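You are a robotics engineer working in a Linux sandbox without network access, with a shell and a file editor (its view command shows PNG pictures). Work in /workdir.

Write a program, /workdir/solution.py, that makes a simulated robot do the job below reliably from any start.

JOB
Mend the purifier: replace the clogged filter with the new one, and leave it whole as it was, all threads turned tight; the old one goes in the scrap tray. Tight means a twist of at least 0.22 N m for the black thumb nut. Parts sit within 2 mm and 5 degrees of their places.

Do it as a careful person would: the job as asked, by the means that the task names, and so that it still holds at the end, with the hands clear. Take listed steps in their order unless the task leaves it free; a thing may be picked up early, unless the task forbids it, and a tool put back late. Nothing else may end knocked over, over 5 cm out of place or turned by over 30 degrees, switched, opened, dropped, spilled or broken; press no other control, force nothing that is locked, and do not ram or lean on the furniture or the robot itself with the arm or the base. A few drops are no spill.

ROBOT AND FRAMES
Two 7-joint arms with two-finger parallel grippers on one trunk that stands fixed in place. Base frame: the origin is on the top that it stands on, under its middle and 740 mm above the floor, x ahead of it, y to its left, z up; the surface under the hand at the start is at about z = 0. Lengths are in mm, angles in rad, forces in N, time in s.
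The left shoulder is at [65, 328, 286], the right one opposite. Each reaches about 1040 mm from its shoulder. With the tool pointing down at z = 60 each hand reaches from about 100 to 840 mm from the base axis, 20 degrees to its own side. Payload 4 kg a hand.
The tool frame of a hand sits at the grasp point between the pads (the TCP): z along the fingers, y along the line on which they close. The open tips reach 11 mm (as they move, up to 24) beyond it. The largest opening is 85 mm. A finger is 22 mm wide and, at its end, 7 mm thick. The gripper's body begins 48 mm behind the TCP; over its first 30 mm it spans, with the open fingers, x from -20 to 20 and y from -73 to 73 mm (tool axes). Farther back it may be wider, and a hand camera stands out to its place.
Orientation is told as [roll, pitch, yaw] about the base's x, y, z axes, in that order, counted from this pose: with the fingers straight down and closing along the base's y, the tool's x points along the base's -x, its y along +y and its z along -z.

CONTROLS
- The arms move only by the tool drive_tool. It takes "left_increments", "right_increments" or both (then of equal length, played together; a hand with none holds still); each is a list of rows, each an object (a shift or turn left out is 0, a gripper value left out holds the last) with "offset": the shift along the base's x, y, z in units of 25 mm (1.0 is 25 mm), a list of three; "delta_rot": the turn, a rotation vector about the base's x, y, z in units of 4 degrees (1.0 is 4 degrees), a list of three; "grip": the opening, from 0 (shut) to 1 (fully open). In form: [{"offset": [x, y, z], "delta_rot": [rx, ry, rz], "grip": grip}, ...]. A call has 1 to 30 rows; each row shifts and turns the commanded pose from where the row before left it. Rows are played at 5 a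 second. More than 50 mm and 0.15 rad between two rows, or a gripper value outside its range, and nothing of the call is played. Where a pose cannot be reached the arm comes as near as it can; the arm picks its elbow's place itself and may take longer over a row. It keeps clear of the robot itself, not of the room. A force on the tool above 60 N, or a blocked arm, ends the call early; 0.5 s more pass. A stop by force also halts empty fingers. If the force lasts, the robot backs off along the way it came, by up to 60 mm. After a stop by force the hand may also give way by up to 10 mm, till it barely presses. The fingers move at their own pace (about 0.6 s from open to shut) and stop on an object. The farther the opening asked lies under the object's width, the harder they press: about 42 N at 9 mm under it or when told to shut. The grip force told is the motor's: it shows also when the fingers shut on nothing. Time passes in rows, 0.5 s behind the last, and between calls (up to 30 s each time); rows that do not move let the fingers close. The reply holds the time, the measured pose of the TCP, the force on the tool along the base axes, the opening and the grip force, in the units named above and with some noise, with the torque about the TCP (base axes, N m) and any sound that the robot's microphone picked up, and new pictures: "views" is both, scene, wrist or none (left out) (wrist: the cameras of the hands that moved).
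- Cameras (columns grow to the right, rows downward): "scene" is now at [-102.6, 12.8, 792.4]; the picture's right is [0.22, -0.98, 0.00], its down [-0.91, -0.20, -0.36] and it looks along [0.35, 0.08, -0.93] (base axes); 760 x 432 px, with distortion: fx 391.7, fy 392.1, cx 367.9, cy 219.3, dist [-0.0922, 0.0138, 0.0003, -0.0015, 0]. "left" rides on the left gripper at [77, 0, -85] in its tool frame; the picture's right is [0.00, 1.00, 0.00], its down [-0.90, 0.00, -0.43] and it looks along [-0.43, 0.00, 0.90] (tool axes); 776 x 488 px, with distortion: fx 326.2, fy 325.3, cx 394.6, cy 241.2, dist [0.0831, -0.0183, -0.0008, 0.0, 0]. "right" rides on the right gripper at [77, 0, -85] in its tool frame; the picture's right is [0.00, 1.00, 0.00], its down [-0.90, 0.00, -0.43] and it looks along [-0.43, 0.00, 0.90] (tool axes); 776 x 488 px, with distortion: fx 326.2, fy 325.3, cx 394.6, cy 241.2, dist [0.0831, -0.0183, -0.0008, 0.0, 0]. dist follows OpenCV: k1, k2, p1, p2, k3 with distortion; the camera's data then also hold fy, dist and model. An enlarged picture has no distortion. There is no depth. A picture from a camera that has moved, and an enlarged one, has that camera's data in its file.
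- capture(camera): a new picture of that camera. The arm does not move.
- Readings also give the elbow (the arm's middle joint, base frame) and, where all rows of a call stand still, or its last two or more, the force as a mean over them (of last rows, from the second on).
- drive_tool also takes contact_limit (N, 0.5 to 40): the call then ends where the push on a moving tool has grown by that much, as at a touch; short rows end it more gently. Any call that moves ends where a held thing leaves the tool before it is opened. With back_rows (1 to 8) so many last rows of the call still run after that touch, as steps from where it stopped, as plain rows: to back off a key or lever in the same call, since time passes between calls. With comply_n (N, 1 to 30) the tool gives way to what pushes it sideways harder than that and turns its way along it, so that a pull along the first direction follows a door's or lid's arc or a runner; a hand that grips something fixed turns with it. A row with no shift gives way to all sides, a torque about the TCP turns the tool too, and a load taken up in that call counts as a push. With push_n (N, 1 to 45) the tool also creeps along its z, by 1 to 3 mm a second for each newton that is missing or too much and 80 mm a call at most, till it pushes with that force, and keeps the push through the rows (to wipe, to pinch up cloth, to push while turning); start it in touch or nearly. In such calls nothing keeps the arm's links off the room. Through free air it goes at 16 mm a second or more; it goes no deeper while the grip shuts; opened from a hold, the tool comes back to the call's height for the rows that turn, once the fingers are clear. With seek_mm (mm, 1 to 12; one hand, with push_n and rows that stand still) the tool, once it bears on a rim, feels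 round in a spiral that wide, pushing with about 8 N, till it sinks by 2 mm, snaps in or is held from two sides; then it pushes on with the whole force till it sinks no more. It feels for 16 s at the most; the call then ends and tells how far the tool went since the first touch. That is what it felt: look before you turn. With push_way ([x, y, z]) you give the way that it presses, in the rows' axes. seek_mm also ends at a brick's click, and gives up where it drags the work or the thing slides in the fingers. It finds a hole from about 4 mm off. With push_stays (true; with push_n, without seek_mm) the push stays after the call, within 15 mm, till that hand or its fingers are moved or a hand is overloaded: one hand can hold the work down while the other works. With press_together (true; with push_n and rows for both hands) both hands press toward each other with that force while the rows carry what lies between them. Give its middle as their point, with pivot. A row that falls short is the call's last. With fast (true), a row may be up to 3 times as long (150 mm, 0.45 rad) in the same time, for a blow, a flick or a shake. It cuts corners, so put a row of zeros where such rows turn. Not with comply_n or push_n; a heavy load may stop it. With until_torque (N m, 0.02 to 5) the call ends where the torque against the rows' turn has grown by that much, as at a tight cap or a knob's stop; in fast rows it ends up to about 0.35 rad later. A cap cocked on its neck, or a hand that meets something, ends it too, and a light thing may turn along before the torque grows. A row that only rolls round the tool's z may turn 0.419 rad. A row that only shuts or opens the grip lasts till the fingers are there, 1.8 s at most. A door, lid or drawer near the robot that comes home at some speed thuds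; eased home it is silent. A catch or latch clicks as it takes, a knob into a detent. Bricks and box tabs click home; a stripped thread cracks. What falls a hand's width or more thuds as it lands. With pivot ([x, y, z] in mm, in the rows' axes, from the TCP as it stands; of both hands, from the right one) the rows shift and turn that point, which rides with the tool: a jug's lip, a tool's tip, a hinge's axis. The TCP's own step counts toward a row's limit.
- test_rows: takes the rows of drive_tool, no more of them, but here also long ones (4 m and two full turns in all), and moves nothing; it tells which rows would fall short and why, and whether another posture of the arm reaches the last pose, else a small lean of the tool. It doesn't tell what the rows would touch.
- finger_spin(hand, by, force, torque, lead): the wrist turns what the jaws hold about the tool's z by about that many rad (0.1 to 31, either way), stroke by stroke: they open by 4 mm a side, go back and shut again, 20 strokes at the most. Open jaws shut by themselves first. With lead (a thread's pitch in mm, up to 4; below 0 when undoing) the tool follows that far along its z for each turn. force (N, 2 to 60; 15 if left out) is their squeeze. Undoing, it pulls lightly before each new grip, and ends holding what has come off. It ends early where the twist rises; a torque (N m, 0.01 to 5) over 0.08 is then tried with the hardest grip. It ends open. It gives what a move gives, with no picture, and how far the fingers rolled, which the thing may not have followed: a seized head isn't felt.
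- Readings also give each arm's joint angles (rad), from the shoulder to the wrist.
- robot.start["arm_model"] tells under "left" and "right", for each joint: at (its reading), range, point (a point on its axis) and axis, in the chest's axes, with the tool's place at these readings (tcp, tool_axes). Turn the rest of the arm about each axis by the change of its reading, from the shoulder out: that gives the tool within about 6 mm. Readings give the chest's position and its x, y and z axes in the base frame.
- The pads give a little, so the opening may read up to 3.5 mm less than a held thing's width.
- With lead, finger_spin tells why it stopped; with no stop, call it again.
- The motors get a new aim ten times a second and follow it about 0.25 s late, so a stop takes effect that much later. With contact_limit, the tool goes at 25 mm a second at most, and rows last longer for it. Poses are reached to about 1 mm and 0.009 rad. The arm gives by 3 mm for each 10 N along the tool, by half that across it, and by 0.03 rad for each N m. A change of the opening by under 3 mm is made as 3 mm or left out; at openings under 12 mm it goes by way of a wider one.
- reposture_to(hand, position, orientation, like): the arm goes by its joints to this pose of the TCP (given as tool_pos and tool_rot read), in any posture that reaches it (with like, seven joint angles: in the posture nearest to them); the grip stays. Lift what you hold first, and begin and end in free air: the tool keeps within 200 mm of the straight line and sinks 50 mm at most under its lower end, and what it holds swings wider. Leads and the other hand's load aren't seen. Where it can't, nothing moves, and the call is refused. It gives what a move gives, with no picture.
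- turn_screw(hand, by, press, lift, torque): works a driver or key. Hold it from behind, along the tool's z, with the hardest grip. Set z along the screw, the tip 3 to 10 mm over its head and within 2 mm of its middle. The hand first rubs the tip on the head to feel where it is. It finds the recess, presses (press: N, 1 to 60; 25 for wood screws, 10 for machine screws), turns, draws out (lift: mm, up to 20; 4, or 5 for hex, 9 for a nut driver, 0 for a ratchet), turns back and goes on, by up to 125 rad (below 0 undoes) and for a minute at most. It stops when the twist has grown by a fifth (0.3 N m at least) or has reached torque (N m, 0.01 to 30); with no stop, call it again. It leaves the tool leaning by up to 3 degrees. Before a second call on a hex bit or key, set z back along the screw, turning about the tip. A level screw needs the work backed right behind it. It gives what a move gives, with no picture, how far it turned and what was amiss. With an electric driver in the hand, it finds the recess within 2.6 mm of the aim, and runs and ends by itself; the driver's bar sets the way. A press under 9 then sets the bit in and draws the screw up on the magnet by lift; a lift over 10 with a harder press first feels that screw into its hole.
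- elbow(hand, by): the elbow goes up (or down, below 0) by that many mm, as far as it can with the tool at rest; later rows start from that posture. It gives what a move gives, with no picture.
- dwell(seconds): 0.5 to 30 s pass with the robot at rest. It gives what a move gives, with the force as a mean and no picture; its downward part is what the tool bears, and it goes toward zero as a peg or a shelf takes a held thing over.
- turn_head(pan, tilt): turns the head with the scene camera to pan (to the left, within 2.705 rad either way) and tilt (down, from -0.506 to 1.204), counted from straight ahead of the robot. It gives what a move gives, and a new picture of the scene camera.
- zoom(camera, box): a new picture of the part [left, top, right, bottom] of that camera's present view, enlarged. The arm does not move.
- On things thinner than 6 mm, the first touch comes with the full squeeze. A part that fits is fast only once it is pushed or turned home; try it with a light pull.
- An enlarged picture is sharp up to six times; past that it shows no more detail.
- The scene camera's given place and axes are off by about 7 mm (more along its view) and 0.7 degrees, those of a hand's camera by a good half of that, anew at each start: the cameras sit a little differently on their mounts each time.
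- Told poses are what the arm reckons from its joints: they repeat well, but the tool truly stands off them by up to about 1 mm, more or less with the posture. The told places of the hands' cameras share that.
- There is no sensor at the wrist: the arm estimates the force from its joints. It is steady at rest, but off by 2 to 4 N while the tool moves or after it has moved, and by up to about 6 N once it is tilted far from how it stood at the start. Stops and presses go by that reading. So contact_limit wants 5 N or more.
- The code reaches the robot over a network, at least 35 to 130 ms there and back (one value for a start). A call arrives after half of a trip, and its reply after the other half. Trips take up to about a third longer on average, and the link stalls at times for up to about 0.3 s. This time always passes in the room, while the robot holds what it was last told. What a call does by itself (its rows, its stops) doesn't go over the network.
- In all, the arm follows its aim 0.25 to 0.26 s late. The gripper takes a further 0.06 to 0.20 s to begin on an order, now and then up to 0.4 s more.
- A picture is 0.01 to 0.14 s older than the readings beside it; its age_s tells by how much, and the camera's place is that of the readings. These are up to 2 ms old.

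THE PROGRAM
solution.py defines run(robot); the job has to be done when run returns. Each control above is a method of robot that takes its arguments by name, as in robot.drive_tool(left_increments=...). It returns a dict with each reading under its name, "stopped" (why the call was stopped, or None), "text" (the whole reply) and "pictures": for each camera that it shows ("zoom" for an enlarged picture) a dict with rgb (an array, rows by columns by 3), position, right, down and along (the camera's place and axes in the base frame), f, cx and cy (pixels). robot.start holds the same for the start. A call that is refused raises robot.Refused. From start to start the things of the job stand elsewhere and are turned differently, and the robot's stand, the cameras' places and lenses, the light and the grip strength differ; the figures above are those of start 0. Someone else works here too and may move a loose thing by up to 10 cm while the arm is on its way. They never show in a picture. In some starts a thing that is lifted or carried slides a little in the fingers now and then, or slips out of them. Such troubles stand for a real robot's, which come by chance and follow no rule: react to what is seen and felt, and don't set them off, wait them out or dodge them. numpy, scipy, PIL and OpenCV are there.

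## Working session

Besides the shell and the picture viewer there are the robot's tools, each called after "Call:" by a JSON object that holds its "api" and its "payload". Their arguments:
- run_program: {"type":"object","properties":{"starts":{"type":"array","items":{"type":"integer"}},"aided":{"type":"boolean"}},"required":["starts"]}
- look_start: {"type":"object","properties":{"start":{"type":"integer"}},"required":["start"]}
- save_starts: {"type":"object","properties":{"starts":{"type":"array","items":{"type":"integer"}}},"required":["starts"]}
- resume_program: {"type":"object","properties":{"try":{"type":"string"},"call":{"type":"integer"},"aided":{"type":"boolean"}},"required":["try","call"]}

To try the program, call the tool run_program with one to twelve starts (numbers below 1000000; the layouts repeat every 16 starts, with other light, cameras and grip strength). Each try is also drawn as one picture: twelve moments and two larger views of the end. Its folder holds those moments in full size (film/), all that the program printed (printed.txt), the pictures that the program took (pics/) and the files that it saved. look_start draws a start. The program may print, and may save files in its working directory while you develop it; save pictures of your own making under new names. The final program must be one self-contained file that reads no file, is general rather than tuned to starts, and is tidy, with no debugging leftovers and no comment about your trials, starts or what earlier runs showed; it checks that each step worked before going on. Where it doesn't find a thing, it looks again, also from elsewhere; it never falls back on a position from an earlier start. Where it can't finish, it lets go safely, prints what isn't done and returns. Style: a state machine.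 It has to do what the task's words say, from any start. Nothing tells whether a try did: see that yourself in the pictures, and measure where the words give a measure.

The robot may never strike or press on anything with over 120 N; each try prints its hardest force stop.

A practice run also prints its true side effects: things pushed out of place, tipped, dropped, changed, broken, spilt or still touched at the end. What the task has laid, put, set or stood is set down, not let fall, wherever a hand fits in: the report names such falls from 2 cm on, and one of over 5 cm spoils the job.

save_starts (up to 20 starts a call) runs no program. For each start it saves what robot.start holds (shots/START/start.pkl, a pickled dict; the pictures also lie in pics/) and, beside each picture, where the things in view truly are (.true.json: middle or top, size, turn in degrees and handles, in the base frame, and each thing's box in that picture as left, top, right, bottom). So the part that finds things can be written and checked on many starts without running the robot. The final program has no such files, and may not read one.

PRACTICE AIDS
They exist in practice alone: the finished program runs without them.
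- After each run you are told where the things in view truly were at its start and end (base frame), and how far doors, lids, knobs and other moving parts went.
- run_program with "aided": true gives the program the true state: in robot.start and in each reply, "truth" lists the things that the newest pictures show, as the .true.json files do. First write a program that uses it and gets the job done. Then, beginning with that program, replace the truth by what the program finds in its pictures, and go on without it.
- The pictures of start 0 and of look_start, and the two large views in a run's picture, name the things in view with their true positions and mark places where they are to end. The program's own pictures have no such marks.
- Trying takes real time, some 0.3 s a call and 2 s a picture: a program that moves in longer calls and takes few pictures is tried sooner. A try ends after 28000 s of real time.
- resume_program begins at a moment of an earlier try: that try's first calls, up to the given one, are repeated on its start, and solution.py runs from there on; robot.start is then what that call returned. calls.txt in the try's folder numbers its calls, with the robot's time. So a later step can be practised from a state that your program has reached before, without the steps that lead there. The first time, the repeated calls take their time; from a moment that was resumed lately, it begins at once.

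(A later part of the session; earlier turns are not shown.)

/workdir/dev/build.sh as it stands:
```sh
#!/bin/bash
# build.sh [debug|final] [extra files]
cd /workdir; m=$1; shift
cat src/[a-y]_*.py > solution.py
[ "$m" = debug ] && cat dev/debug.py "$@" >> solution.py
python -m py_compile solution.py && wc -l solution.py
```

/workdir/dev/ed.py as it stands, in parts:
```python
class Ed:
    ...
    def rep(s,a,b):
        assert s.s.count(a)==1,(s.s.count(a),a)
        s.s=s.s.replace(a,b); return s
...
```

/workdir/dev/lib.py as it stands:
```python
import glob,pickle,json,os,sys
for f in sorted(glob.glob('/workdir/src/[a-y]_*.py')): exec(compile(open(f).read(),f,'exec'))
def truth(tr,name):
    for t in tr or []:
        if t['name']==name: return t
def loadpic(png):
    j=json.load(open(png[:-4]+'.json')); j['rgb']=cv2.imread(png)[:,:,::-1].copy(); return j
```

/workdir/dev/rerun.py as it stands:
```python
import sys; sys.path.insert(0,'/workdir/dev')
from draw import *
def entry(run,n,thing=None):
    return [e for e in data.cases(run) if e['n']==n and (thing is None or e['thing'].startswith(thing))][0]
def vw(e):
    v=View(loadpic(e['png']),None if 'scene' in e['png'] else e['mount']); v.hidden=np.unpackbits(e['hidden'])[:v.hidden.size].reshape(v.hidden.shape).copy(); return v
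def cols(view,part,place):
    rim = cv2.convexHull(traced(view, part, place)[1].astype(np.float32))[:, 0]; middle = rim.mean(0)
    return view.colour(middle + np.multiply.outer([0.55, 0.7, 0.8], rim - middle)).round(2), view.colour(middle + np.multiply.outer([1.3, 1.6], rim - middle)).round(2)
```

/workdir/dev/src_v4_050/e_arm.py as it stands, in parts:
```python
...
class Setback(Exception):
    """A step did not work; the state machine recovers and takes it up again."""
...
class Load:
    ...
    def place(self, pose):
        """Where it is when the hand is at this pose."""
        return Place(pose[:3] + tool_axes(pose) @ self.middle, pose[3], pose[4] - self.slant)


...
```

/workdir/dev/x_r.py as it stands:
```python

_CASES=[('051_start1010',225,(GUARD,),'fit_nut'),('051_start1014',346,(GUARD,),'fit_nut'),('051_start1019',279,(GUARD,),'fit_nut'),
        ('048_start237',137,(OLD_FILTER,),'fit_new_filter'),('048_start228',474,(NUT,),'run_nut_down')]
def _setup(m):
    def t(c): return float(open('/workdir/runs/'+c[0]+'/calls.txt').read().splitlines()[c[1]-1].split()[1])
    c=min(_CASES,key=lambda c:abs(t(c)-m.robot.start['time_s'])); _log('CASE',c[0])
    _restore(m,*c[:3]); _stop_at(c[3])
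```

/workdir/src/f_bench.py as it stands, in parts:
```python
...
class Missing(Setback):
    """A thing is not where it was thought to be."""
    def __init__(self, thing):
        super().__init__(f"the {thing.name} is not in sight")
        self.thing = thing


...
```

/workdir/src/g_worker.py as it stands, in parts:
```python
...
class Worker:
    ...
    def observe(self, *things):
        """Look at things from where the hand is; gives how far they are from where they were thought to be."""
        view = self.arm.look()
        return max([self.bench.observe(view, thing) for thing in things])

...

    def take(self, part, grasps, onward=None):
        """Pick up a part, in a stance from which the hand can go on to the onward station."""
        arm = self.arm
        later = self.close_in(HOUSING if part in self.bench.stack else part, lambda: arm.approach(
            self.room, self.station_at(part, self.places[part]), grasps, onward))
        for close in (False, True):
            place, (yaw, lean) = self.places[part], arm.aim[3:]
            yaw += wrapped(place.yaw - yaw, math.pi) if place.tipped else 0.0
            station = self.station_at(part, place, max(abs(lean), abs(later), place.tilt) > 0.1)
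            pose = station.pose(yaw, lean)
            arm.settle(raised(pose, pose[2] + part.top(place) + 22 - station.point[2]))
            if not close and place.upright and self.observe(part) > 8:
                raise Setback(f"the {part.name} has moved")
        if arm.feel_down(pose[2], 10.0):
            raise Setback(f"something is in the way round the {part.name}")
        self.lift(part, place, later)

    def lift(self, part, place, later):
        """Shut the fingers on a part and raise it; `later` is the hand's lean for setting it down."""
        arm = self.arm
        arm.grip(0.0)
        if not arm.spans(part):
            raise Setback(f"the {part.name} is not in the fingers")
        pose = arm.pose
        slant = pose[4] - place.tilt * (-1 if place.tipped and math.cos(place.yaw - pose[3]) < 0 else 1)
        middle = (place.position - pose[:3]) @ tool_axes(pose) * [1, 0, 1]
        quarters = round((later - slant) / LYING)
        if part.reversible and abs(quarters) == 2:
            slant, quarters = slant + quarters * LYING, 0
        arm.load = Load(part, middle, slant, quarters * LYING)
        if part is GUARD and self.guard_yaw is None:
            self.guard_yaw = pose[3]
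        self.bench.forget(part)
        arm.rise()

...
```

```bash
cd /workdir && cat dev/debug.py; cat /tmp/mo.py
```

```text
# ======================= development wrapper (not part of the final program)
import pickle as _pk, time as _time, traceback as _tb
_LOG=open('log.txt','w'); _DATA=[]; _Q=[]; _M=[None]
_NAMES={HOUSING:'blue purifier housing',TRAY:'scrap tray',NUT:'black thumb nut',GUARD:'steel filter guard',OLD_FILTER:'clogged filter',NEW_FILTER:'new filter'}
_SH={'blue purifier housing':'H','black thumb nut':'N','steel filter guard':'G','clogged filter':'O','new filter':'F','scrap tray':'T'}
def _log(*a): _print(*a,file=_LOG,flush=True)
_print=print
def print(*a,**k):
    import sys
    e=sys.exc_info()[1]
    if e is not None and not isinstance(e,Setback): _log(_tb.format_exc())
    _log('PRINT',*a); _print(*a,**k)
def _n(v): return '['+' '.join(f'{x:g}' for x in np.round(v,2))+']'
class _Spy:
    def __init__(s,r): s._r=r; s.start=r.start; s.Refused=r.Refused; s.n=0; s.truth={}; s.side='right'
    def __getattr__(s,name):
        def f(**k):
            try: rep=getattr(s._r,name)(**k)
            except s.Refused as e: _log('REFUSED',name,e); raise
            s.n+=1
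            a={x:(f'{len(v)}r' if x.endswith('increments') else v) for x,v in k.items() if x not in('hand','like','orientation','position')}
            s.side=side=k.get('hand') or ('left' if 'left_increments' in k else 'right' if 'right_increments' in k else s.side)
            if name=='test_rows': _log(s.n,'  test',rep['text'][:130].replace('\n',' ') if 'fall short' in rep['text'] else 'ok')
            elif name in('capture','zoom','turn_head'):
                s.truth={t['name']:t for t in rep.get('truth') or []}
                _log(s.n,name[:4],' '.join(f"{_SH[n]}{_n(t['centre'][:2])}z{t['foot_top_z'][0]:.0f}y{t['yaw']:.0f}"+(f"TILT{t['tilt']}" if t['tilt'] else '') for n,t in s.truth.items() if n in _SH))
            else:
                g=lambda x:rep[side+'_'+x]
                _Q.append((s.n,name,side,g('joint angles'),g('elbow'),g('tool_pos'),g('tool_rot'),rep['stopped']))
                _log(s.n,f"t{rep['time_s']:.0f}",name[:6],side[0],' '.join(f'{x}={v}' for x,v in a.items()).replace(side+'_increments=',''),_n(g('tool_pos')),_n(g('tool_rot')),'F',_n(g('contact_force')),'Mz',g('moment')[2],'gap',g('finger_gap'),'q7',round(g('joint angles')[6],1),'E',_n(np.round(g('elbow'))),rep.get('fingers rolled',''),('STOP '+rep['stopped'][:150]) if rep['stopped'] else '',('SOUND '+rep['text'][rep['text'].index('sound'):][:60]) if 'sound' in rep['text'] else '')
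            return rep
        return f
_find=find
def find(view,thing,centre,reach,*a,**k):
    t0=_time.time(); P=_find(view,thing,centre,reach,*a,**k); t=_M[0].robot.truth.get(_NAMES[thing]); p=P[0] if P else None
    err=None if (p is None or t is None) else _n(np.round(p.position-np.array(t['centre'])*(FLAT if thing.tint else 1),1))
    _log('   FIND',thing.name,f'r{reach:.0f}','none' if p is None else f'{_n(np.round(p.position,1))} yaw {math.degrees(p.yaw):.0f} tilt {math.degrees(p.tilt):.0f} sup {p.support:.2f} n{len(P)}','err',err,f'{_time.time()-t0:.1f}s')
    _DATA.append(dict(n=_M[0].robot.n,thing=thing.name,centre=np.array(centre),reach=reach,truth=t,all=_M[0].robot.truth,mount=_M[0].arm.mount,hidden=np.packbits(view.hidden),cam=view.told_origin))
    return P
_cal=calibrate
def calibrate(v,p):
    r=_cal(v,p); _log('   CAL',np.round(r[0][:3],1),np.round(np.degrees(r[0][3:]),2),np.round(r[1].position,1),round(r[2],2)); return r
_cl=Arm.check_load
def _check_load(s,view):
    a=(s.load.middle.copy(),s.load.slant); _cl(s,view); t=_M[0].robot.truth.get(_NAMES[s.load.part])
    _log('   LOAD',s.load.part.name,'CHANGED '+_n(s.load.middle-a[0])+f' {s.load.slant-a[1]:.2f}' if (s.load.middle!=a[0]).any() else '','err',t and _n(np.round(s.load.place(s.pose).position-t['centre'],1)),t and t['tilt'])
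Arm.check_load=_check_load
def _traced(cls,name):
    f=getattr(cls,name)
    def g(s,*a,**k):
        r=f(s,*a,**k); _log('   RES',name,r if r is None else round(float(r),2)); return r
    setattr(cls,name,g)
_traced(Bench,'nut_height'); _traced(Worker,'lower'); _traced(Bench,'observe')
def _wrap(name):
    f=getattr(Mender,name)
    def g(s): _log('=====',name,[p.name for p in s.bench.stack]); return f(s)
    setattr(Mender,name,g)
for _s in State:
    if _s is not State.DONE: _wrap(_s.name.lower())
def _setup(m): pass
def run(robot):
    m=_M[0]=Mender(_Spy(robot))
    try: _setup(m); m.run()
    except Exception: _log(_tb.format_exc()); _print(_tb.format_exc()[-700:])
    _pk.dump(_DATA,open('finds.pkl','wb')); _pk.dump(_Q,open('joints.pkl','wb'))
    if m.room is not None: _pk.dump(dict(grid=m.room.grid[0,0],bare=m.room.bare_depth.astype('f2'),clutter=m.room.clutter_distance[...,0].astype('f2')),open('room.pkl','wb'))
_mo=Bench.make_out
def _make_out(s,views,thing,centre):
    t0=_time.time(); p=_mo(s,views,thing,centre); t=_M[0].robot.truth.get(_NAMES[thing])
    _log('   MAKEOUT',thing.name,_n(np.round(centre)),'none' if p is None else f'{_n(np.round(p.position,1))} yaw {math.degrees(p.yaw):.0f} tilt {math.degrees(p.tilt):.0f} sup {p.support:.2f}','truth',t and (t['centre'],t['tilt']),f'{_time.time()-t0:.1f}s')
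    _DATA.append(dict(n=_M[0].robot.n,thing=thing.name,centre=np.array(centre),reach=-1,truth=t,all=_M[0].robot.truth,mount=_M[0].arm.mount,hidden=np.packbits(views[1].hidden),cam=views[1].told_origin,hidden0=np.packbits(views[0].hidden),cam0=views[0].told_origin))
    return p
Bench.make_out=_make_out
_nw=Room.news
def _news(s,v,p):
    r=_nw(s,v,p); _log('   NEWS',[_n(np.round(x[:2])) for x in r]); return r
Room.news=_news
import sys; sys.path.insert(0,'/workdir/dev')
from rerun import *
from multiprocessing import Pool
import lib
def views_of(e):
    d=e['png'].split('/pics')[0]; n=int(e['png'].split('/')[-1][:3])
    p0=min([(n-int(p.split('/')[-1][:3]),p) for p,c in data.cams(d) if np.abs(c-e['cam0']).max()<0.06 and int(p.split('/')[-1][:3])<n])[1]
    return [vw(dict(e,png=p0,hidden=e['hidden0'])),vw(e)]
def bench_of(e):
    b=Bench(); A=e['all']
    for p in PARTS: b.stack=[]
    for s in (HOUSING,TRAY):
        t=A.get(data.NAMES[s.name])
        b.places[s]=Place(np.array(t['centre'])*FLAT,math.radians(t['yaw'])) if t else Place(np.array([900.,900,0]))
    return b
def w(e):
    th=TH[e['thing']]; V=views_of(e); b=bench_of(e); t=truepos(e); out=[]
    for at in (th.attitudes,th.propped_attitudes):
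        R=[(round(float(p.support),2),round(float(length(p.position-t)),1),round(math.degrees(abs(wrapped(p.tilt))))) for p in triangulate(V,th,e['centre'],at,partial(b.floor,th))]
        out.append(sorted(set(R),reverse=True)[:3])
        if R: break
    return e['png'][5:-4].replace('pics/',''),th.name[:9],round(float(length((t-e['centre'])[:2]))),e['truth']['tilt'],out
if __name__=='__main__':
    C=[e for a in sys.argv[1:] for e in data.cases('runs/'+a) if e['reach']==-1 and e['truth'] and not TH[e['thing']].tint]
    with Pool(2) as p:
        for r in p.map(w,C,1): print(*r)
```

```bash
cd /workdir && sed -n 118,185p runs/058_start3011/log.txt | cut -c1-210
```

```text
94 t339 drive_ r 1r [160.5 16 118.3] [-0 0 -0.7] F [-1 -1.3 1.2] Mz -0.2 gap 85.1 q7 0.9 E [152 -184 670]   
95 t343 drive_ r 15r contact_limit=10.0 [160.3 16.1 68.1] [-0 -0 -0.71] F [1.1 1 1.9] Mz -0.02 gap 85.1 q7 0.9 E [160 -142 649]   
96 t344 drive_ r 1r [160.2 16 68.2] [-0 0 -0.71] F [0 -0.2 1.7] Mz -0.02 gap 69.2 q7 0.9 E [160 -142 649]   
DROP filter guard row 3 of 5 from [160 16 67 -1 0]
97 t346 drive_ r 5r [160.1 16.2 166.3] [0 0 -0.71] F [0.3 -0.2 0.1] Mz 0.04 gap 85.1 q7 1.0 E [135 -218 685]   
PRINT Setback while trying to take the guard off: the filter guard has slipped out of the fingers
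===== recover ['clogged filter']
===== search ['clogged filter']
98 capt H[159 16]z0y-97 F[59 190]z0y125 G[157 14]z36y-94TILT6 N[203 154]z0y-173TILT90 O[159 16]z34y-97 T[203 -193]z0y-84
   FIND filter guard r120 none err None 17.5s
99   test ok
100 t357 drive_ r 7r [160.9 15.9 168.1] [-0 0 -1.54] F [2.5 1.3 1.1] Mz -0.13 gap 85.1 q7 0.2 E [117 -215 686]   
101 t359 drive_ r 7r [160 15.9 170] [-0.01 -0 -2.38] F [2.2 -0.7 -0.1] Mz 0.05 gap 85.1 q7 -0.5 E [97 -211 688]   
102 t361 drive_ r 7r [160.3 15.6 179.1] [-0.01 -0 -3.06] F [1.3 -1.6 1.1] Mz -0.07 gap 85.1 q7 -1.1 E [83 -215 690]   
103 capt H[159 16]z0y-97 F[59 190]z0y125 G[157 14]z36y-94TILT6 N[203 154]z0y-173TILT90 O[159 16]z34y-97 T[203 -193]z0y-84
104   test ok
105 t364 drive_ r 8r [160.5 15.8 179] [-0 -0 -2.07] F [0.8 -2 0.5] Mz 0.0 gap 85.1 q7 -0.2 E [104 -219 689]   
106 t366 drive_ r 7r [160 15.3 178.7] [-0 0 -1.19] F [1.8 0.1 0.5] Mz -0.11 gap 85.1 q7 0.6 E [118 -223 689]   
107 t368 drive_ r 7r [159.9 15.1 178] [-0 0 -0.45] F [1.7 -1.1 1.3] Mz -0.08 gap 85.1 q7 1.2 E [135 -227 687]   
108 capt H[159 16]z0y-97 F[59 190]z0y125 G[157 14]z36y-94TILT6 N[203 154]z0y-173TILT90 O[159 16]z34y-97 T[203 -193]z0y-84
   MAKEOUT filter guard [159 15 0] [157.6 14.3 62] yaw 20 tilt -0 sup 0.00 truth ([157.0, 14.0, 69.0], 6) 14.5s
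===== lift_guard ['clogged filter', 'filter guard']
109   test ok
110 t376 drive_ r 4r [158.4 14.4 163.5] [-0 0 -0.7] F [1 -0.6 2.2] Mz -0.11 gap 85.1 q7 1.0 E [134 -216 684]   
111 capt H[159 16]z0y-97 F[59 190]z0y125 G[157 14]z36y-94TILT6 N[203 154]z0y-173TILT90 O[159 16]z34y-97 T[203 -193]z0y-84
   FIND purifier housing r16 [159.4 15.5 0] yaw 83 tilt 0 sup 0.95 n1 err [0.4 -0.5 0] 0.3s
   RES observe 0.17
112 t378 drive_ r 4r [158.2 14.3 116.9] [-0 -0 -0.7] F [1.8 -1.6 2.1] Mz 0.02 gap 85.1 q7 1.0 E [144 -182 671]   
113 t379 drive_ r 1r [157.1 14.1 117.8] [-0 0 -0.7] F [1.7 -0.7 0] Mz -0.04 gap 85.1 q7 1.0 E [144 -183 671]   
114 t380 drive_ r 1r [157.3 14.1 117.7] [-0 0 -0.7] F [1.7 -0.7 -0.1] Mz -0.04 gap 85.1 q7 1.0 E [144 -183 671]   
115 capt H[159 16]z0y-97 F[59 190]z0y125 G[157 14]z36y-94TILT6 N[203 154]z0y-173TILT90 O[159 16]z34y-97 T[203 -193]z0y-84
   FIND filter guard r16 none err None 0.4s
   FIND filter guard r130 none err None 1.8s
PRINT Setback while trying to take the guard off: the filter guard is not in sight
===== recover ['clogged filter', 'filter guard']
116 t382 drive_ r 1r [157.2 14.1 117.7] [-0 0 -0.7] F [1.8 -0.9 0] Mz -0.03 gap 85.1 q7 1.0 E [144 -183 671]   
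117   test ok
118 t384 drive_ r 4r [157.9 14.3 165.4] [0 0 -0.7] F [0.5 -1.2 0.1] Mz -0.12 gap 85.1 q7 1.0 E [131 -218 685]   
===== search ['clogged filter']
119 capt H[159 16]z0y-97 F[59 190]z0y125 G[157 14]z36y-94TILT6 N[203 154]z0y-173TILT90 O[159 16]z34y-97 T[203 -193]z0y-84
   FIND filter guard r120 none err None 13.2s
120   test ok
121 t394 drive_ r 8r [157.6 14.7 167.3] [-0 -0 -1.67] F [1.5 0.9 -0.1] Mz -0.11 gap 85.1 q7 0.1 E [111 -214 687]   
122 t396 drive_ r 8r [157.7 14.7 169.9] [-0 -0 -2.63] F [0.5 -0.2 0.5] Mz -0.09 gap 85.1 q7 -0.7 E [89 -210 688]   
123 t398 drive_ r 7r [158.6 15.6 179.4] [-0 -0 2.96] F [-0.2 -1.1 1] Mz -0.08 gap 85.1 q7 -1.4 E [75 -212 690]   
124 capt H[159 16]z0y-97 F[59 190]z0y125 G[157 14]z36y-94TILT6 N[203 154]z0y-173TILT90 O[159 16]z34y-97 T[203 -193]z0y-84
125   test ok
126 t400 drive_ r 8r [158.6 15.4 178.9] [0 -0 -2.34] F [1.5 0.1 1.8] Mz -0.09 gap 85.1 q7 -0.5 E [91 -215 689]   
127 t403 drive_ r 8r [158.7 15.1 179.3] [-0 0 -1.49] F [0.1 0.4 1] Mz -0.09 gap 85.1 q7 0.3 E [108 -222 690]   
128 capt H[159 16]z0y-97 F[59 190]z0y125 G[157 14]z36y-94TILT6 N[203 154]z0y-173TILT90 O[159 16]z34y-97 T[203 -193]z0y-84
   MAKEOUT filter guard [159 15 0] [158 14.5 62] yaw 24 tilt -0 sup 0.00 truth ([157.0, 14.0, 69.0], 6) 8.8s
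===== lift_guard ['clogged filter', 'filter guard']
129   test ok
130 t412 drive_ r 8r [157.9 13.9 163.7] [-0 -0 -0.71] F [1.2 0.1 2] Mz 0.04 gap 85.1 q7 1.0 E [126 -216 685]   
131 capt H[159 16]z0y-97 F[59 190]z0y125 G[157 14]z36y-94TILT6 N[203 154]z0y-173TILT90 O[159 16]z34y-97 T[203 -193]z0y-84
   FIND purifier housing r16 [159.5 15.3 0] yaw 83 tilt 0 sup 0.92 n1 err [0.5 -0.7 0] 0.8s
   RES observe 0.24
132 t414 drive_ r 4r [156.9 13.3 117.1] [-0 -0 -0.71] F [0.4 -1.2 2.4] Mz 0.01 gap 85.1 q7 1.0 E [140 -182 672]   
133 t414 drive_ r 1r [158.3 14.8 118.6] [0 0 -0.71] F [1.3 -0.5 1.1] Mz -0.01 gap 85.1 q7 1.0 E [140 -183 672]   
134 t415 drive_ r 1r [158.2 14.5 118.2] [0 -0 -0.71] F [1.3 -0.4 1.2] Mz -0.01 gap 85.1 q7 1.0 E [140 -182 672]   
135 capt H[159 16]z0y-97 F[59 190]z0y125 G[157 14]z36y-94TILT6 N[203 154]z0y-173TILT90 O[159 16]z34y-97 T[203 -193]z0y-84
   FIND filter guard r16 none err None 0.4s
   FIND filter guard r130 none err None 2.5s
PRINT Setback while trying to take the guard off: the filter guard is not in sight
===== recover ['clogged filter', 'filter guard']
136 t417 drive_ r 1r [158.2 14.5 118.2] [0 -0 -0.71] F [1.4 -0.5 1.1] Mz -0.02 gap 85.1 q7 1.0 E [140 -182 672]   
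137   test ok
138 t419 drive_ r 4r [157.9 14.3 164.7] [0 0 -0.71] F [1.3 -1.8 0.1] Mz -0.22 gap 85.1 q7 1.0 E [127 -217 685]   
```

```bash
cd /workdir && cp -r src dev/src_v5_057 && python - <<'EOF'
import sys
sys.path.insert(0,'/workdir/dev')
from ed import Ed
with Ed('src/g_worker.py') as e:
    e.rep("""            if not close and place.upright and self.observe(part) > 8:
""","""            if not close and place.upright and self.has_moved(part):
""")
    e.rep("""    def take(self, part, grasps, onward=None):
""","""    def has_moved(self, part):
        \"\"\"Look at a part from close by. One that sits cocked on the rod may not be made out; the fingers tell.\"\"\"
        try:
            return self.observe(part) > 8
        except Missing:
            if part not in self.bench.stack:
                raise
            return False

    def take(self, part, grasps, onward=None):
""")
    e.rep("""            raise Setback(f"the {part.name} is not in the fingers")
""","""            raise Missing(part)
""")
with Ed('src/f_bench.py') as e:
    e.rep("""f"the {thing.name} is not in sight")
        self.thing""","""f"the {thing.name} is not there")
        self.thing""")
EOF
awk 'length>115' src/*.py; cat src/e_arm.py
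```

```text
# ---------------------------------------------------------------- moving

class Setback(Exception):
    """A step did not work; the state machine recovers and takes it up again."""


class NoWay(Setback):
    """This arm cannot get there."""


class Slipped(Setback):
    def __init__(self, part):
        super().__init__(f"the {part.name} has slipped out of the fingers")
        self.part = part


@dataclass
class Station:
    """A point on which a spot of the hand, or of its load, is to come down."""
    point: np.ndarray
    spot: tuple = (0.0, 0.0, 0.0)   # in the tool's axes
    gap: float = 85.0               # of the fingers there
    worked_on: tuple = ()           # things that the hand is meant to come close to
    roll: float = None              # the last joint's angle there, if it matters
    yaw: float = None               # the hand's yaw there, if one is preferred
    turns: tuple = ()               # by which the hand has to be free to roll there

    def pose(self, yaw, lean):
        """The hand's pose there, or one for each of several yaws."""
        poses = np.stack(np.broadcast_arrays(*self.point, yaw, lean), -1)
        poses[..., :3] -= tool_axes(poses) @ self.spot
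        return poses


@dataclass
class Load:
    """A part in the fingers."""
    part: Part
    middle: np.ndarray      # in the tool's axes
    slant: float            # the lean of the hand at which it is upright
    tilt: float             # at which it is to be set down

    @property
    def lean(self):
        """Of the hand, for setting it down."""
        return self.slant + self.tilt

    def place(self, pose):
        """Where it is when the hand is at this pose."""
        return Place(pose[:3] + tool_axes(pose) @ self.middle, pose[3], pose[4] - self.slant)


def pad_spot(part):
    """The point midway between the ends of the pads, in the tool's axes, when they hold that part."""
    return 0.0, 0.0, finger_reach(2 * part.radius) - 11.0


def raised(pose, height):
    """The same pose at another height."""
    return np.concatenate([pose[:2], [height], pose[3:]])


def rows_through(poses):
    """One row of drive_tool for each step from pose to pose."""
    axes = Rotation.from_matrix(tool_axes(poses))
    turns = np.degrees((axes[1:] * axes[:-1].inv()).as_rotvec()) / 4
    shifts = np.diff(np.asarray(poses)[:, :3], axis=0) / 25
    return [{"offset": shift.tolist(), "delta_rot": turn.tolist()} for shift, turn in zip(shifts, turns)]


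class Arm:
    """One arm with its hand and camera. Poses are [x, y, z, yaw, lean]."""

    TRAVEL = 165.0          # the grasp point's height between places, at which a part clears the rod
    LINKS = np.array([421.0, 314.0, 310.0])     # upper arm, forearm, and from the wrist to the grasp point
    FULL_OPENING = 85.0
    PARKED = 0.0, (-0.5, 1.3, 1.55)     # how far the arm is turned inward, and its bends from the shoulder on
    UPRIGHT = 0.0, (0.0, 1.4, 1.74)
    READY = 0.76, (0.35, 1.35, 1.44)

    def __init__(self, robot, side):
        self.robot, self.side = robot, side
        self.sign = 1 if side == "right" else -1
        model = robot.start["arm_model"][side]
        self.shoulder = np.array([*model["point"][0][:2], 0.0]) + robot.start["chest position"]
        self.mount = None       # the error of its camera's told place, once that is measured
        self.load = None
        self.parked = False
        self.shunned = []       # poses at which a step has failed, so that it is tried again from another side
        self.idle_twist = 0.0   # what the torque about the vertical reads with the fingers empty
        self.reading = robot.start
        self.aim = self.pose
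        self.forget_aim()

    # what the arm tells

    def read(self, name):
        return np.array(self.reading[f"{self.side}_{name}"], float)

    @property
    def gap(self):
        return float(self.read("finger_gap"))

    @property
    def pose(self):
        _, pitch, yaw = self.read("tool_rot")
        return np.append(self.read("tool_pos"), [yaw, pitch])

    @property
    def twist(self):
        """The torque with which the hand turns something clockwise."""
        return self.read("moment")[2] - self.idle_twist

    def forget_aim(self):
        """Take the measured pose for the commanded one, after a move that ended on its own."""
        self.aim, self.aim_roll = self.aim + self.offset(), self.read("tool_rot")[0]

    def spans(self, part):
        return abs(self.gap - 2 * part.radius + 0.7) < 3.5

    def call(self, control, **arguments):
        """Use a control that moves the arm; gives why it was stopped, if it was."""
        self.reading = getattr(self.robot, control)(**arguments)
        stopped = self.reading["stopped"]
        if self.read("grasp_force") < 2:
            self.idle_twist += 0.08 * self.twist
        if self.load and (not self.spans(self.load.part) or "left the tool" in (stopped or "")):
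            part, self.load = self.load.part, None
            self.forget_aim()
            raise Slipped(part)
        return stopped

    def look(self):
        """A view from the hand's camera, with the fingers and their load left out of account."""
        view = View(self.robot.capture(camera=self.side)["pictures"][self.side], self.mount)
        axes, half, tip = tool_axes(self.pose), self.gap / 2, finger_reach(self.gap)
        for side in (-1, 1):
            corners = [[x, side * y, z] for x in (-14, 14)
                       for y, z in ((half - 2, tip), (half + 10, tip), (half - 2, -40), (half + 45, -40))]
            view.hide(self.pose[:3] + np.array(corners) @ axes.T)
        if self.load:
            self.check_load(view)
            view.hide_part(self.load.part, self.load.place(self.pose))
        return view

    def check_load(self, view):
        """See whether the load has slid or turned in the fingers, and if so take that into account."""
        load, held = self.load, self.load.place(self.pose)
        starts = [replace(held, position=held.position - slide * UP) for slide in (0, 4, 8, 12)]
        seen = max((fit([view], load.part, start, [2.0, 2.0, 3.0, 1e-3, 0.08]) for start in starts),
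                   key=lambda place: place.support)
        strayed = length(seen.position - held.position) > 2.5 or abs(seen.tilt - held.tilt) > 0.08
        if seen.support > LEAST_SUPPORT and strayed:
            load.middle = (seen.position - self.pose[:3]) @ tool_axes(self.pose) * [1, 0, 1]
            load.slant = self.pose[4] - seen.tilt

    # plain moves

    def drive(self, poses, opening=None, **options):
        """Play one row for each pose; gives why the move ended early, if it did."""
        rows = rows_through([self.aim, *poses])
        level = -math.degrees(self.aim_roll) / 4 * turning(self.aim[3], self.aim[4])[:, 0]
        rows[0]["delta_rot"] = (rows[0]["delta_rot"] + level).tolist()
        if opening is not None:
            rows[0]["grip"] = min(opening / self.FULL_OPENING, 1.0)
        for first in range(0, len(rows), 30):
            stopped = self.call("drive_tool", **{f"{self.side}_increments": rows[first:first + 30]}, **options)
            if stopped:
                self.forget_aim()
                return stopped
        self.aim, self.aim_roll = np.array(poses[-1], float), 0.0
        return None

    def steps_to(self, waypoints, stride):
        """Poses along the waypoints, at most a stride apart, easing out at the end."""
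        chain = np.array([self.aim, *waypoints])
        legs = np.diff(chain, axis=0)
        lengths = np.maximum(length(legs[:, :3]) / stride, length(legs[:, 3:]) / 0.125) + 1e-6
        marks = np.append(0.0, np.cumsum(lengths))
        whole = math.ceil(marks[-1])
        stops = np.linspace(0, marks[-1], whole + 1)[1:]
        if whole > 1:
            stops = np.insert(stops, -1, marks[-1] * (1 - 0.3 / whole))
        return np.stack([np.interp(stops, marks, column) for column in chain.T], 1)

    def move(self, *waypoints, opening=None, stride=28.0):
        """Go through free air, and make sure that the hand arrived."""
        poses = self.steps_to(waypoints, stride)
        rows = 9 if np.abs(poses[:, 4]).max() < 0.4 else 4      # a leaning hand drags the elbow along fast
        for leg in np.array_split(poses, math.ceil(len(poses) / rows)):
            stopped = self.drive(leg, opening)
            if stopped or length(self.offset()[:3]) > 8 or length(self.offset()[3:]) > 0.08:
                self.forget_aim()
                raise Setback(f"the {self.side} hand did not arrive ({stopped or 'it fell short'})")
            self.tuck_elbow()

    def tuck_elbow(self):
        """Raise the elbow if it has swung toward the trunk or a wall, as it does when the hand rolls."""
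        swing = (self.read("elbow") - self.shoulder) @ self.forearm(self.aim)[2]
        if self.aim[2] > self.TRAVEL - 10 and abs(swing) > 60:
            if self.call("elbow", hand=self.side, by=400):
                self.forget_aim()

    def offset(self):
        """How far the hand stands off its aim."""
        offset = self.pose - self.aim
        offset[3] = wrapped(offset[3])
        return offset

    def settle(self, pose):
        """Go to a nearby pose and trim the hand's place to within a fraction of a millimetre."""
        self.move(pose, stride=20.0)
        for _ in range(3):
            if length(self.offset()[:2]) < 0.5 and abs(self.offset()[2]) < 0.8:
                break
            self.aim[:3] += 0.6 * self.offset()[:3]
            self.move(pose)

    def rise(self, height=TRAVEL):
        if self.aim[2] < height - 1:
            self.move(raised(self.aim, height), stride=25.0)

    def feel_down(self, height, limit):
        """Sink to a height, slowly at the end; gives whether something was touched on the way."""
        start = self.aim[2]
        slow = max(min(start - height, 18.0), 0.1)
        heights = np.concatenate([np.arange(start, height + slow, -5.0)[1:],
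                                  np.linspace(height + slow, height, math.ceil(slow / 2.5) + 1)])
        return bool(self.drive([raised(self.aim, z) for z in heights], contact_limit=limit))

    def grip(self, opening):
        self.drive([self.aim], opening)

    def get_up(self):
        """Rise, with a step aside if the robot itself is in the way."""
        for aside in (np.zeros(3), *(12 * circle(8))):
            goal = raised(self.aim, self.TRAVEL) + [*aside, 0, 0]
            if self.aim[2] < self.TRAVEL - 5 and self.can_follow([goal]):
                self.move(goal, stride=20.0)
        if self.aim[2] < self.TRAVEL - 5:
            raise Setback(f"the {self.side} hand cannot rise")

    def fold(self, inward, bends):
        """Go by the joints to a posture with the whole arm in one upright plane, so that the elbow stays in."""
        slopes, bearing = np.cumsum(bends), self.sign * inward
        hand = turning(bearing) @ [np.sin(slopes) @ self.LINKS, 0.0, np.cos(slopes) @ self.LINKS]
        stopped = self.call("reposture_to", hand=self.side, position=(self.shoulder + hand).tolist(),
                            orientation=[0.0, math.pi - slopes[2], wrapped(bearing + math.pi)],
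                            like=[inward, bends[0], 0.0, bends[1], 0.0, bends[2], 0.0])
        self.forget_aim()
        if stopped:
            raise Setback(f"the {self.side} arm did not fold ({stopped})")

    def park(self):
        """Go up and lean the arm back, out of the way of the other one and of the scene camera."""
        if not self.parked:
            self.drive(self.steps_to([raised(self.aim, max(self.aim[2], 380.0))], 35.0))
            self.fold(*self.UPRIGHT)
            self.fold(*self.PARKED)
            self.grip(20.0)
            self.parked = True

    def unpark(self):
        if self.parked:
            self.parked = False
            self.fold(*self.UPRIGHT)
            self.fold(*self.READY)

    # planning

    def wrist_offset(self, poses):
        return poses[..., :3] - self.LINKS[2] * tool_axes(poses)[..., 2] - self.shoulder

    def forearm(self, poses):
        """The directions along the forearm, under it and outward from it, with the elbow on top."""
        offset, (upper, fore, _) = self.wrist_offset(poses), self.LINKS
        stretch, ahead = length(offset)[..., None], offset * FLAT / length(offset * FLAT)[..., None]
        slope = (np.arcsin(offset[..., 2:] / stretch)
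                 - np.arccos(np.clip((fore ** 2 + stretch ** 2 - upper ** 2) / (2 * fore * stretch), -1, 1)))
        cos, sin = np.cos(slope), np.sin(slope)
        return cos * ahead + sin * UP, sin * ahead - cos * UP, self.sign * np.cross(ahead, UP)

    def within_reach(self, room, poses):
        """Whether the arm gets to the poses without turning its wrist over or putting its elbow near a wall."""
        offset, forearm = self.wrist_offset(poses), self.forearm(poses)
        along, under, outward = np.sum(forearm * tool_axes(poses)[..., 2], -1)
        swing = 250 * np.maximum(-outward, 0)[..., None] * forearm[2]   # as the fingers point inward
        elbow = self.shoulder + offset - self.LINKS[1] * forearm[0] + swing
        return ((length(offset) > 246) & (length(offset) < 710) & (length(offset * FLAT) > 200) & (along > -0.42)
                & (under > np.minimum(np.abs(outward) - 0.1, 0.25)) & (room.wall_distance(elbow) > 55))

    def wrist_roll(self, poses):
        """The last joint's angle, about, at poses that are reached from the present one."""
        here, there = self.wrist_offset(self.aim), self.wrist_offset(poses)
        swing = np.arctan2(there[..., 1], there[..., 0]) - math.atan2(here[1], here[0])
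        return self.read("joint angles")[6] + self.sign * (poses[..., 3] - self.aim[3] - swing)

    def clearance(self, room, poses, gap, worked_on=()):
        """The hand's clearance in the room and from the other arm, which stands upright on its shoulder."""
        hand = hand_balls(gap)
        balls = poses[..., None, :3] + np.einsum("...ij,bj->...bi", tool_axes(poses), hand[:, :3])
        other = length((balls - self.shoulder * [1, -1, 1]) * FLAT) - hand[:, 3] - 52
        return np.minimum(room.clearance(poses, gap, worked_on), other.min(-1))

    def stances(self, room, station, yaw, lean):
        """Poses at a station as (cost, pose), leaving out those that cannot work. Without a yaw, any will do."""
        if yaw is None:
            middle = self.aim[3] + (0.0 if station.yaw is None else wrapped(station.yaw - self.aim[3]))
            yaws = middle + np.arange(-36, 37) * math.radians(15)
        else:
            yaws = self.aim[3] + wrapped(yaw - self.aim[3]) + np.array([-2, 0, 2]) * math.pi
        poses = station.pose(yaws, lean)
        rise = np.maximum(self.TRAVEL - poses[0, 2], 0)
        shaft = np.array([poses + [0, 0, share * rise, 0, 0] for share in (0.0, 0.2, 0.5, 1.0)]
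                         + [poses + [0, 0, 0, turn, 0] for turn in station.turns])
        free = self.clearance(room, shaft, station.gap, station.worked_on).min(0)
        stretch = length(self.wrist_offset(shaft))
        roll = self.wrist_roll(poses)
        cost = (np.maximum(30 - free, 0) / 8 + np.maximum(8 - free, 0) + np.maximum(285 - stretch.min(0), 0) / 12
                + 2 * np.maximum(np.abs(roll) - 2, 0) + 4 * abs(lean) + 3 * lean ** 2)
        if station.roll is not None:
            cost += 3 * np.abs(roll - station.roll)
        if station.yaw is not None:
            cost += 4 * (np.abs(wrapped(yaws - station.yaw)) > 0.01)
        for pose in self.shunned:
            cost += 3 * ((length((poses - pose)[:, :2]) < 30) & (np.abs(wrapped(yaws - pose[3])) < 0.6))
        usable = (free > 0) & (self.within_reach(room, shaft) & (np.abs(self.wrist_roll(shaft)) < 2.8)).all(0)
        return list(zip(cost[usable], poses[usable]))

    def routes(self, room, start, goal, gap):
        """Lists of waypoints that lead to a pose through clear air: a few that differ, the best first."""
        def ramp(begin, end):
            return np.clip((np.linspace(0.1, 1, 10) - begin) / (end - begin), 0, 1)

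        middle = (start + goal)[:3] / 2
        points = level_grid(np.array([250.0, 0.0, middle[2]]), 270, 90.0).reshape(-1, 3)
        vias = np.vstack([middle, points, points + 120 * UP])[:, None]
        tracks = start[:3] + ramp(0, 0.5)[:, None] * (vias - start[:3]) + ramp(0.5, 1)[:, None] * (goal[:3] - vias)
        timings = [(0, 1, 1), (0, 0.5, 1), (0.5, 1, 1)]     # when the hand rolls, and how long it takes to lean
        if start[4] or goal[4]:
            timings += [(0.25, 0.75, 0.3), (0.25, 0.5, 0.3), (0.5, 0.75, 0.3)]
        paths = np.zeros((len(timings), *tracks.shape[:2], 5))
        for path, (begin, end, spell) in zip(paths, timings):
            path[..., :3], path[..., 3] = tracks, start[3] + ramp(begin, end) * (goal - start)[3]
            path[..., 4] = start[4] * (1 - ramp(0, spell)) + goal[4] * ramp(1 - spell, 1)
        paths = np.vstack(paths)
        paths = paths[self.within_reach(room, paths).all(1)]
        if len(paths) == 0:
            return
        vias = paths[:, 4]
        free = self.clearance(room, paths[:, :-1], gap)
        stretch = length(self.wrist_offset(paths))
        cost = (length((vias - start)[:, :3]) + length((goal - vias)[:, :3])) / 100
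        cost += (np.maximum(45 - free, 0) ** 2).sum(1) / 400 + np.maximum(290 - stretch, 0).sum(1) / 30
        if self.load:       # better carried over the table than over the floor
            cost += np.maximum(70 - room.at(room.table_depth, paths[..., :3]), 0).sum(1) / 40
        cost[free.min(1) < 0] = np.inf
        for _ in range(3):
            best = cost.argmin()
            if cost[best] < np.inf:
                yield list(paths[best])
            cost[length((vias - vias[best])[:, :3]) < 100] = np.inf

    def can_follow(self, waypoints):
        rows = rows_through([self.aim, *waypoints])
        try:
            return "fall short" not in self.robot.test_rows(**{f"{self.side}_increments": rows})["text"]
        except self.robot.Refused:
            return False

    def way_to(self, room, station, pose, before=()):
        """Waypoints to above a pose at a station, tested with some leeway down to that pose; or None."""
        above = raised(pose, max(pose[2], self.TRAVEL))
        leeway = [end + [*aside, 0, 0] for end in (above, pose) for aside in 8 * circle(4)]
        leeway += [pose + [0, 0, 0, turn, 0] for turn in station.turns]
        for route in self.routes(room, before[-1] if before else self.aim, above, station.gap):
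            if self.can_follow([*before, *route, *leeway]):
                return route
        return None

    def approach(self, room, station, grasps=((None, 0.0, 0.0),), onward=None):
        """Go above a station, in a stance that also lets the hand go on to the onward one.

        Each grasp gives a yaw (or None), a lean, and the lean for later; gives that of the one chosen.
        """
        self.unpark()
        choices = []
        for yaw, lean, later in grasps:
            firsts = self.stances(room, station, yaw, lean)
            seconds = self.stances(room, onward, None, later) if onward else [(6 * later ** 2, None)]
            for (cost, first), (more, second) in itertools.product(firsts, seconds):
                turn = abs(first[3] - self.aim[3]) + (abs(second[3] - first[3]) if onward else 0)
                choices.append((cost + more + 0.25 * turn, first, second, later))
        failed, ways = [], {}
        for _, first, second, later in sorted(choices, key=lambda choice: choice[0]):
            if any(pose is not None and length((pose - bad)[3:] * [1, 3]) < 0.3 and length((pose - bad)[:3]) < 20
                   for bad in failed for pose in (first, second)):
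                continue
            if len(failed) > 30:
                break
            if tuple(first) not in ways:
                ways[tuple(first)] = self.way_to(room, station, first)
            way = ways[tuple(first)]
            if way is None:
                failed.append(first)
            elif onward and not self.way_to(room, onward, second, [*way, first, way[-1]]):
                failed.append(second)
            else:
                self.move(*way, opening=None if self.load else station.gap)
                return later
        raise NoWay(f"no way for the {self.side} hand to {np.round(station.point).tolist()}")
```

```bash
cd /workdir && sed -i "s/^_CASES=\[/_CASES=[('058_start3011',97,(GUARD,),'scrap_old_filter'),/" dev/x_r.py && dev/build.sh debug dev/x_resume.py dev/x_r.py
```

```text
2028 solution.py
```

Call:
{"api": "resume_program", "payload": {"try": "058_start3011", "call": 97, "aided": true}}

```text
start 3011: the program ran to its end; ended at 414 s after 34 calls; force stops 0; side effects: none; picture: runs/059_start3011/film.png
truly, at the start (base frame, mm): blue purifier housing middle [160.0, 16.0, 51.0], turned -97.0 degrees; new filter middle [59.0, 190.0, 20.0], turned 125.0 degrees; steel filter guard middle [160.0, 16.0, 62.0], turned -97.0 degrees; black thumb nut middle [160.0, 16.0, 99.0], turned -97.0 degrees; scrap top [203.0, -193.0, 4.0], turned -84.0 degrees; leaflet middle [413.0, 155.0, 133.0], turned -103.0 degrees; scrap tray middle [203.0, -193.0, 18.0], turned -84.0 degrees; small white push button middle [303.0, 480.0, 18.0], turned -90.0 degrees
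truly, at the end (base frame, mm): blue purifier housing middle [159.0, 17.0, 51.0], turned -96.0 degrees; new filter middle [59.0, 190.0, 20.0], turned 125.0 degrees; steel filter guard middle [350.0, -178.0, 28.0], turned -111.0 degrees; black thumb nut middle [203.0, 154.0, 18.0], turned -173.0 degrees; clogged filter middle [158.0, 16.0, 54.0], turned -96.0 degrees; scrap top [203.0, -193.0, 4.0], turned -84.0 degrees; scrap tray middle [203.0, -193.0, 18.0], turned -84.0 degrees; leaflet middle [413.0, 155.0, 133.0], turned -103.0 degrees
reached the end of the experiment
```

```bash
cd /workdir && cut -c1-200 runs/059_start3011/log.txt | tail -48
```

```text
   FIND scrap tray r380 [193 -191.8 0] yaw 96 tilt 0 sup 0.93 n1 err None 0.9s
   FIND new filter r380 [46.1 195.3 20] yaw 0 tilt 0 sup 0.90 n8 err None 4.1s
===== search ['clogged filter']
1 capt H[159 16]z0y-97 F[59 190]z0y125 G[157 14]z36y-94TILT6 N[203 154]z0y-173TILT90 O[159 16]z34y-97 T[203 -193]z0y-84
   FIND filter guard r120 none err None 9.2s
2   test ok
3 t364 drive_ r 7r [160.7 16 168.2] [-0 0 -1.55] F [1.9 -0.4 1.9] Mz 0.12 gap 85.1 q7 0.2 E [117 -215 686]   
4 t366 drive_ r 7r [160.4 15.7 169.8] [-0.01 -0 -2.38] F [-0.1 0 0.8] Mz -0.11 gap 85.1 q7 -0.5 E [97 -211 688]   
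5 t368 drive_ r 7r [159.2 15.2 178.1] [-0.01 -0 -3.07] F [0.8 0.1 0] Mz 0.06 gap 85.1 q7 -1.1 E [82 -215 690]   
6 capt H[159 16]z0y-97 F[59 190]z0y125 G[157 14]z36y-94TILT6 N[203 154]z0y-173TILT90 O[159 16]z34y-97 T[203 -193]z0y-84
7   test ok
8 t371 drive_ r 8r [160.3 16 178.3] [-0.01 -0 -2.07] F [0.5 1.3 1.2] Mz -0.18 gap 85.1 q7 -0.2 E [104 -219 689]   
9 t373 drive_ r 7r [160.4 15.7 178.3] [-0.01 -0 -1.2] F [1.2 0.4 1.1] Mz -0.08 gap 85.1 q7 0.6 E [118 -222 688]   
10 t375 drive_ r 7r [160.4 15.5 177.9] [-0 0 -0.45] F [1.2 0 1.1] Mz -0.04 gap 85.1 q7 1.2 E [136 -226 686]   
11 capt H[159 16]z0y-97 F[59 190]z0y125 G[157 14]z36y-94TILT6 N[203 154]z0y-173TILT90 O[159 16]z34y-97 T[203 -193]z0y-84
   MAKEOUT filter guard [159 16 0] [157.7 14.3 62] yaw 23 tilt 0 sup 0.00 truth ([157.0, 14.0, 69.0], 6) 8.8s
===== lift_guard ['clogged filter', 'filter guard']
12   test ok
13 t386 drive_ r 5r [240.3 81.2 169.6] [-0.01 0 -0.44] F [0.1 0.1 2] Mz -0.04 gap 85.1 q7 1.4 E [184 -171 655]   
14 t387 drive_ r 5r [157.8 13.5 163.3] [-0 -0 -0.32] F [1.2 -0.8 -0.1] Mz -0.09 gap 85.1 q7 1.3 E [141 -218 683]   
15 capt H[159 16]z0y-97 F[59 190]z0y125 G[157 14]z36y-94TILT6 N[203 154]z0y-173TILT90 O[159 16]z34y-97 T[203 -193]z0y-84
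   FIND purifier housing r16 [159.6 15.6 0] yaw 83 tilt 0 sup 0.96 n1 err [0.6 -0.4 0] 0.4s
   RES observe 0.71
16 t389 drive_ r 4r [158.9 13.8 116.4] [-0 -0 -0.32] F [1.8 -0.6 2] Mz 0.05 gap 85.1 q7 1.3 E [157 -184 668]   
17 t390 drive_ r 1r [159 13.8 117.7] [-0 -0 -0.32] F [1.7 -0.1 1.4] Mz 0.06 gap 85.1 q7 1.3 E [157 -186 669]   
18 t391 drive_ r 1r [158.9 13.7 117.5] [-0 -0 -0.32] F [1.6 0 1.2] Mz 0.06 gap 85.1 q7 1.3 E [157 -185 669]   
19 t392 drive_ r 1r [157.9 13.6 118.5] [-0 -0 -0.32] F [0.9 -0.2 0.4] Mz 0.03 gap 85.1 q7 1.3 E [156 -186 669]   
20 capt H[159 16]z0y-97 F[59 190]z0y125 G[157 14]z36y-94TILT6 N[203 154]z0y-173TILT90 O[159 16]z34y-97 T[203 -193]z0y-84
   FIND filter guard r16 none err None 0.3s
   FIND filter guard r130 none err None 0.8s
21 t394 drive_ r 1r [157.9 13.6 118.4] [-0 -0 -0.32] F [0.9 -0.2 0.4] Mz 0.02 gap 85.1 q7 1.3 E [156 -186 669]   
22 t397 drive_ r 15r contact_limit=10.0 [158.6 13.8 68.3] [-0 -0 -0.32] F [0.3 0 1] Mz -0.01 gap 85.1 q7 1.2 E [166 -145 648]   
23 t399 drive_ r 1r [158.3 13.3 68.6] [-0.02 0 -0.32] F [1.5 -1.4 4.6] Mz -0.04 gap 69.9 q7 1.3 E [170 -143 647]   
24 t401 drive_ r 5r [158.1 14 165.6] [-0 0 -0.32] F [2.4 -0.4 -1] Mz -0.19 gap 68.8 q7 1.4 E [143 -220 683]   
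25   test ok
26 t403 drive_ r 7r [236.8 -152.2 165.1] [-0.01 0 -0.55] F [1.6 0.2 0.5] Mz -0.19 gap 68.8 q7 1.8 E [100 -314 704]   
27 t405 drive_ r 6r [351.1 -180.3 164.9] [-0 0 -0.58] F [-0.5 0 -1] Mz 0.01 gap 68.8 q7 2.1 E [160 -296 693]   
28 capt H[159 17]z0y-96 F[59 190]z0y125 G[350 -179]z133y-111TILT4 N[203 154]z0y-173TILT90 T[203 -193]z0y-84
   LOAD filter guard  err [0.9 -1.2 -5.7] 4
29 t407 drive_ r 5r [349.5 -180.3 64.9] [-0 0 -0.58] F [-0.6 -0.4 0] Mz -0.16 gap 68.8 q7 2.0 E [242 -258 658]   
30 t410 drive_ r 13r contact_limit=7.0 [350.4 -179.9 31.1] [-0.01 0 -0.58] F [1.1 -0.8 2.1] Mz -0.11 gap 68.8 q7 2.0 E [272 -241 638]  STOP stopped in row 13 (right hand): the force on the tool change
   RES lower -3.5
31 t412 drive_ r 1r [350.4 -179.8 30.8] [0 0 -0.58] F [0 0 1.6] Mz -0.03 gap 85.1 q7 2.0 E [272 -242 639]   
32 t414 drive_ r 7r [349.7 -180.4 165.3] [0 0 -0.58] F [2.4 -0.9 0.8] Mz -0.07 gap 85.1 q7 2.0 E [159 -302 694]   
33 capt H[159 17]z0y-96 F[59 190]z0y125 G[350 -178]z0y-111 N[203 154]z0y-173TILT90 T[203 -193]z0y-84
   FIND filter guard r16 [349.3 -178.4 28] yaw -33 tilt 0 sup 0.79 n1 err [-0.7 -0.4 -0] 0.3s
   RES observe 1.66
34 capt H[159 17]z0y-96 F[59 190]z0y125 G[350 -178]z0y-111 N[203 154]z0y-173TILT90 T[203 -193]z0y-84
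```

```bash
cd /workdir && dev/build.sh final && cp solution.py dev/solution_060.py && md5sum solution.py && diff dev/solution_057.py solution.py
```

```text
1907 solution.py
f243d10182fc39aee6f843b1a1e3ece3  solution.py
1155c1155
<         super().__init__(f"the {thing.name} is not in sight")
---
>         super().__init__(f"the {thing.name} is not there")
1424a1425,1433
>     def has_moved(self, part):
>         """Look at a part from close by. One that sits cocked on the rod may not be made out; the fingers tell."""
>         try:
>             return self.observe(part) > 8
>         except Missing:
>             if part not in self.bench.stack:
>                 raise
>             return False
> 
1436c1445
<             if not close and place.upright and self.observe(part) > 8:
---
>             if not close and place.upright and self.has_moved(part):
1447c1456
<             raise Setback(f"the {part.name} is not in the fingers")
---
>             raise Missing(part)
```

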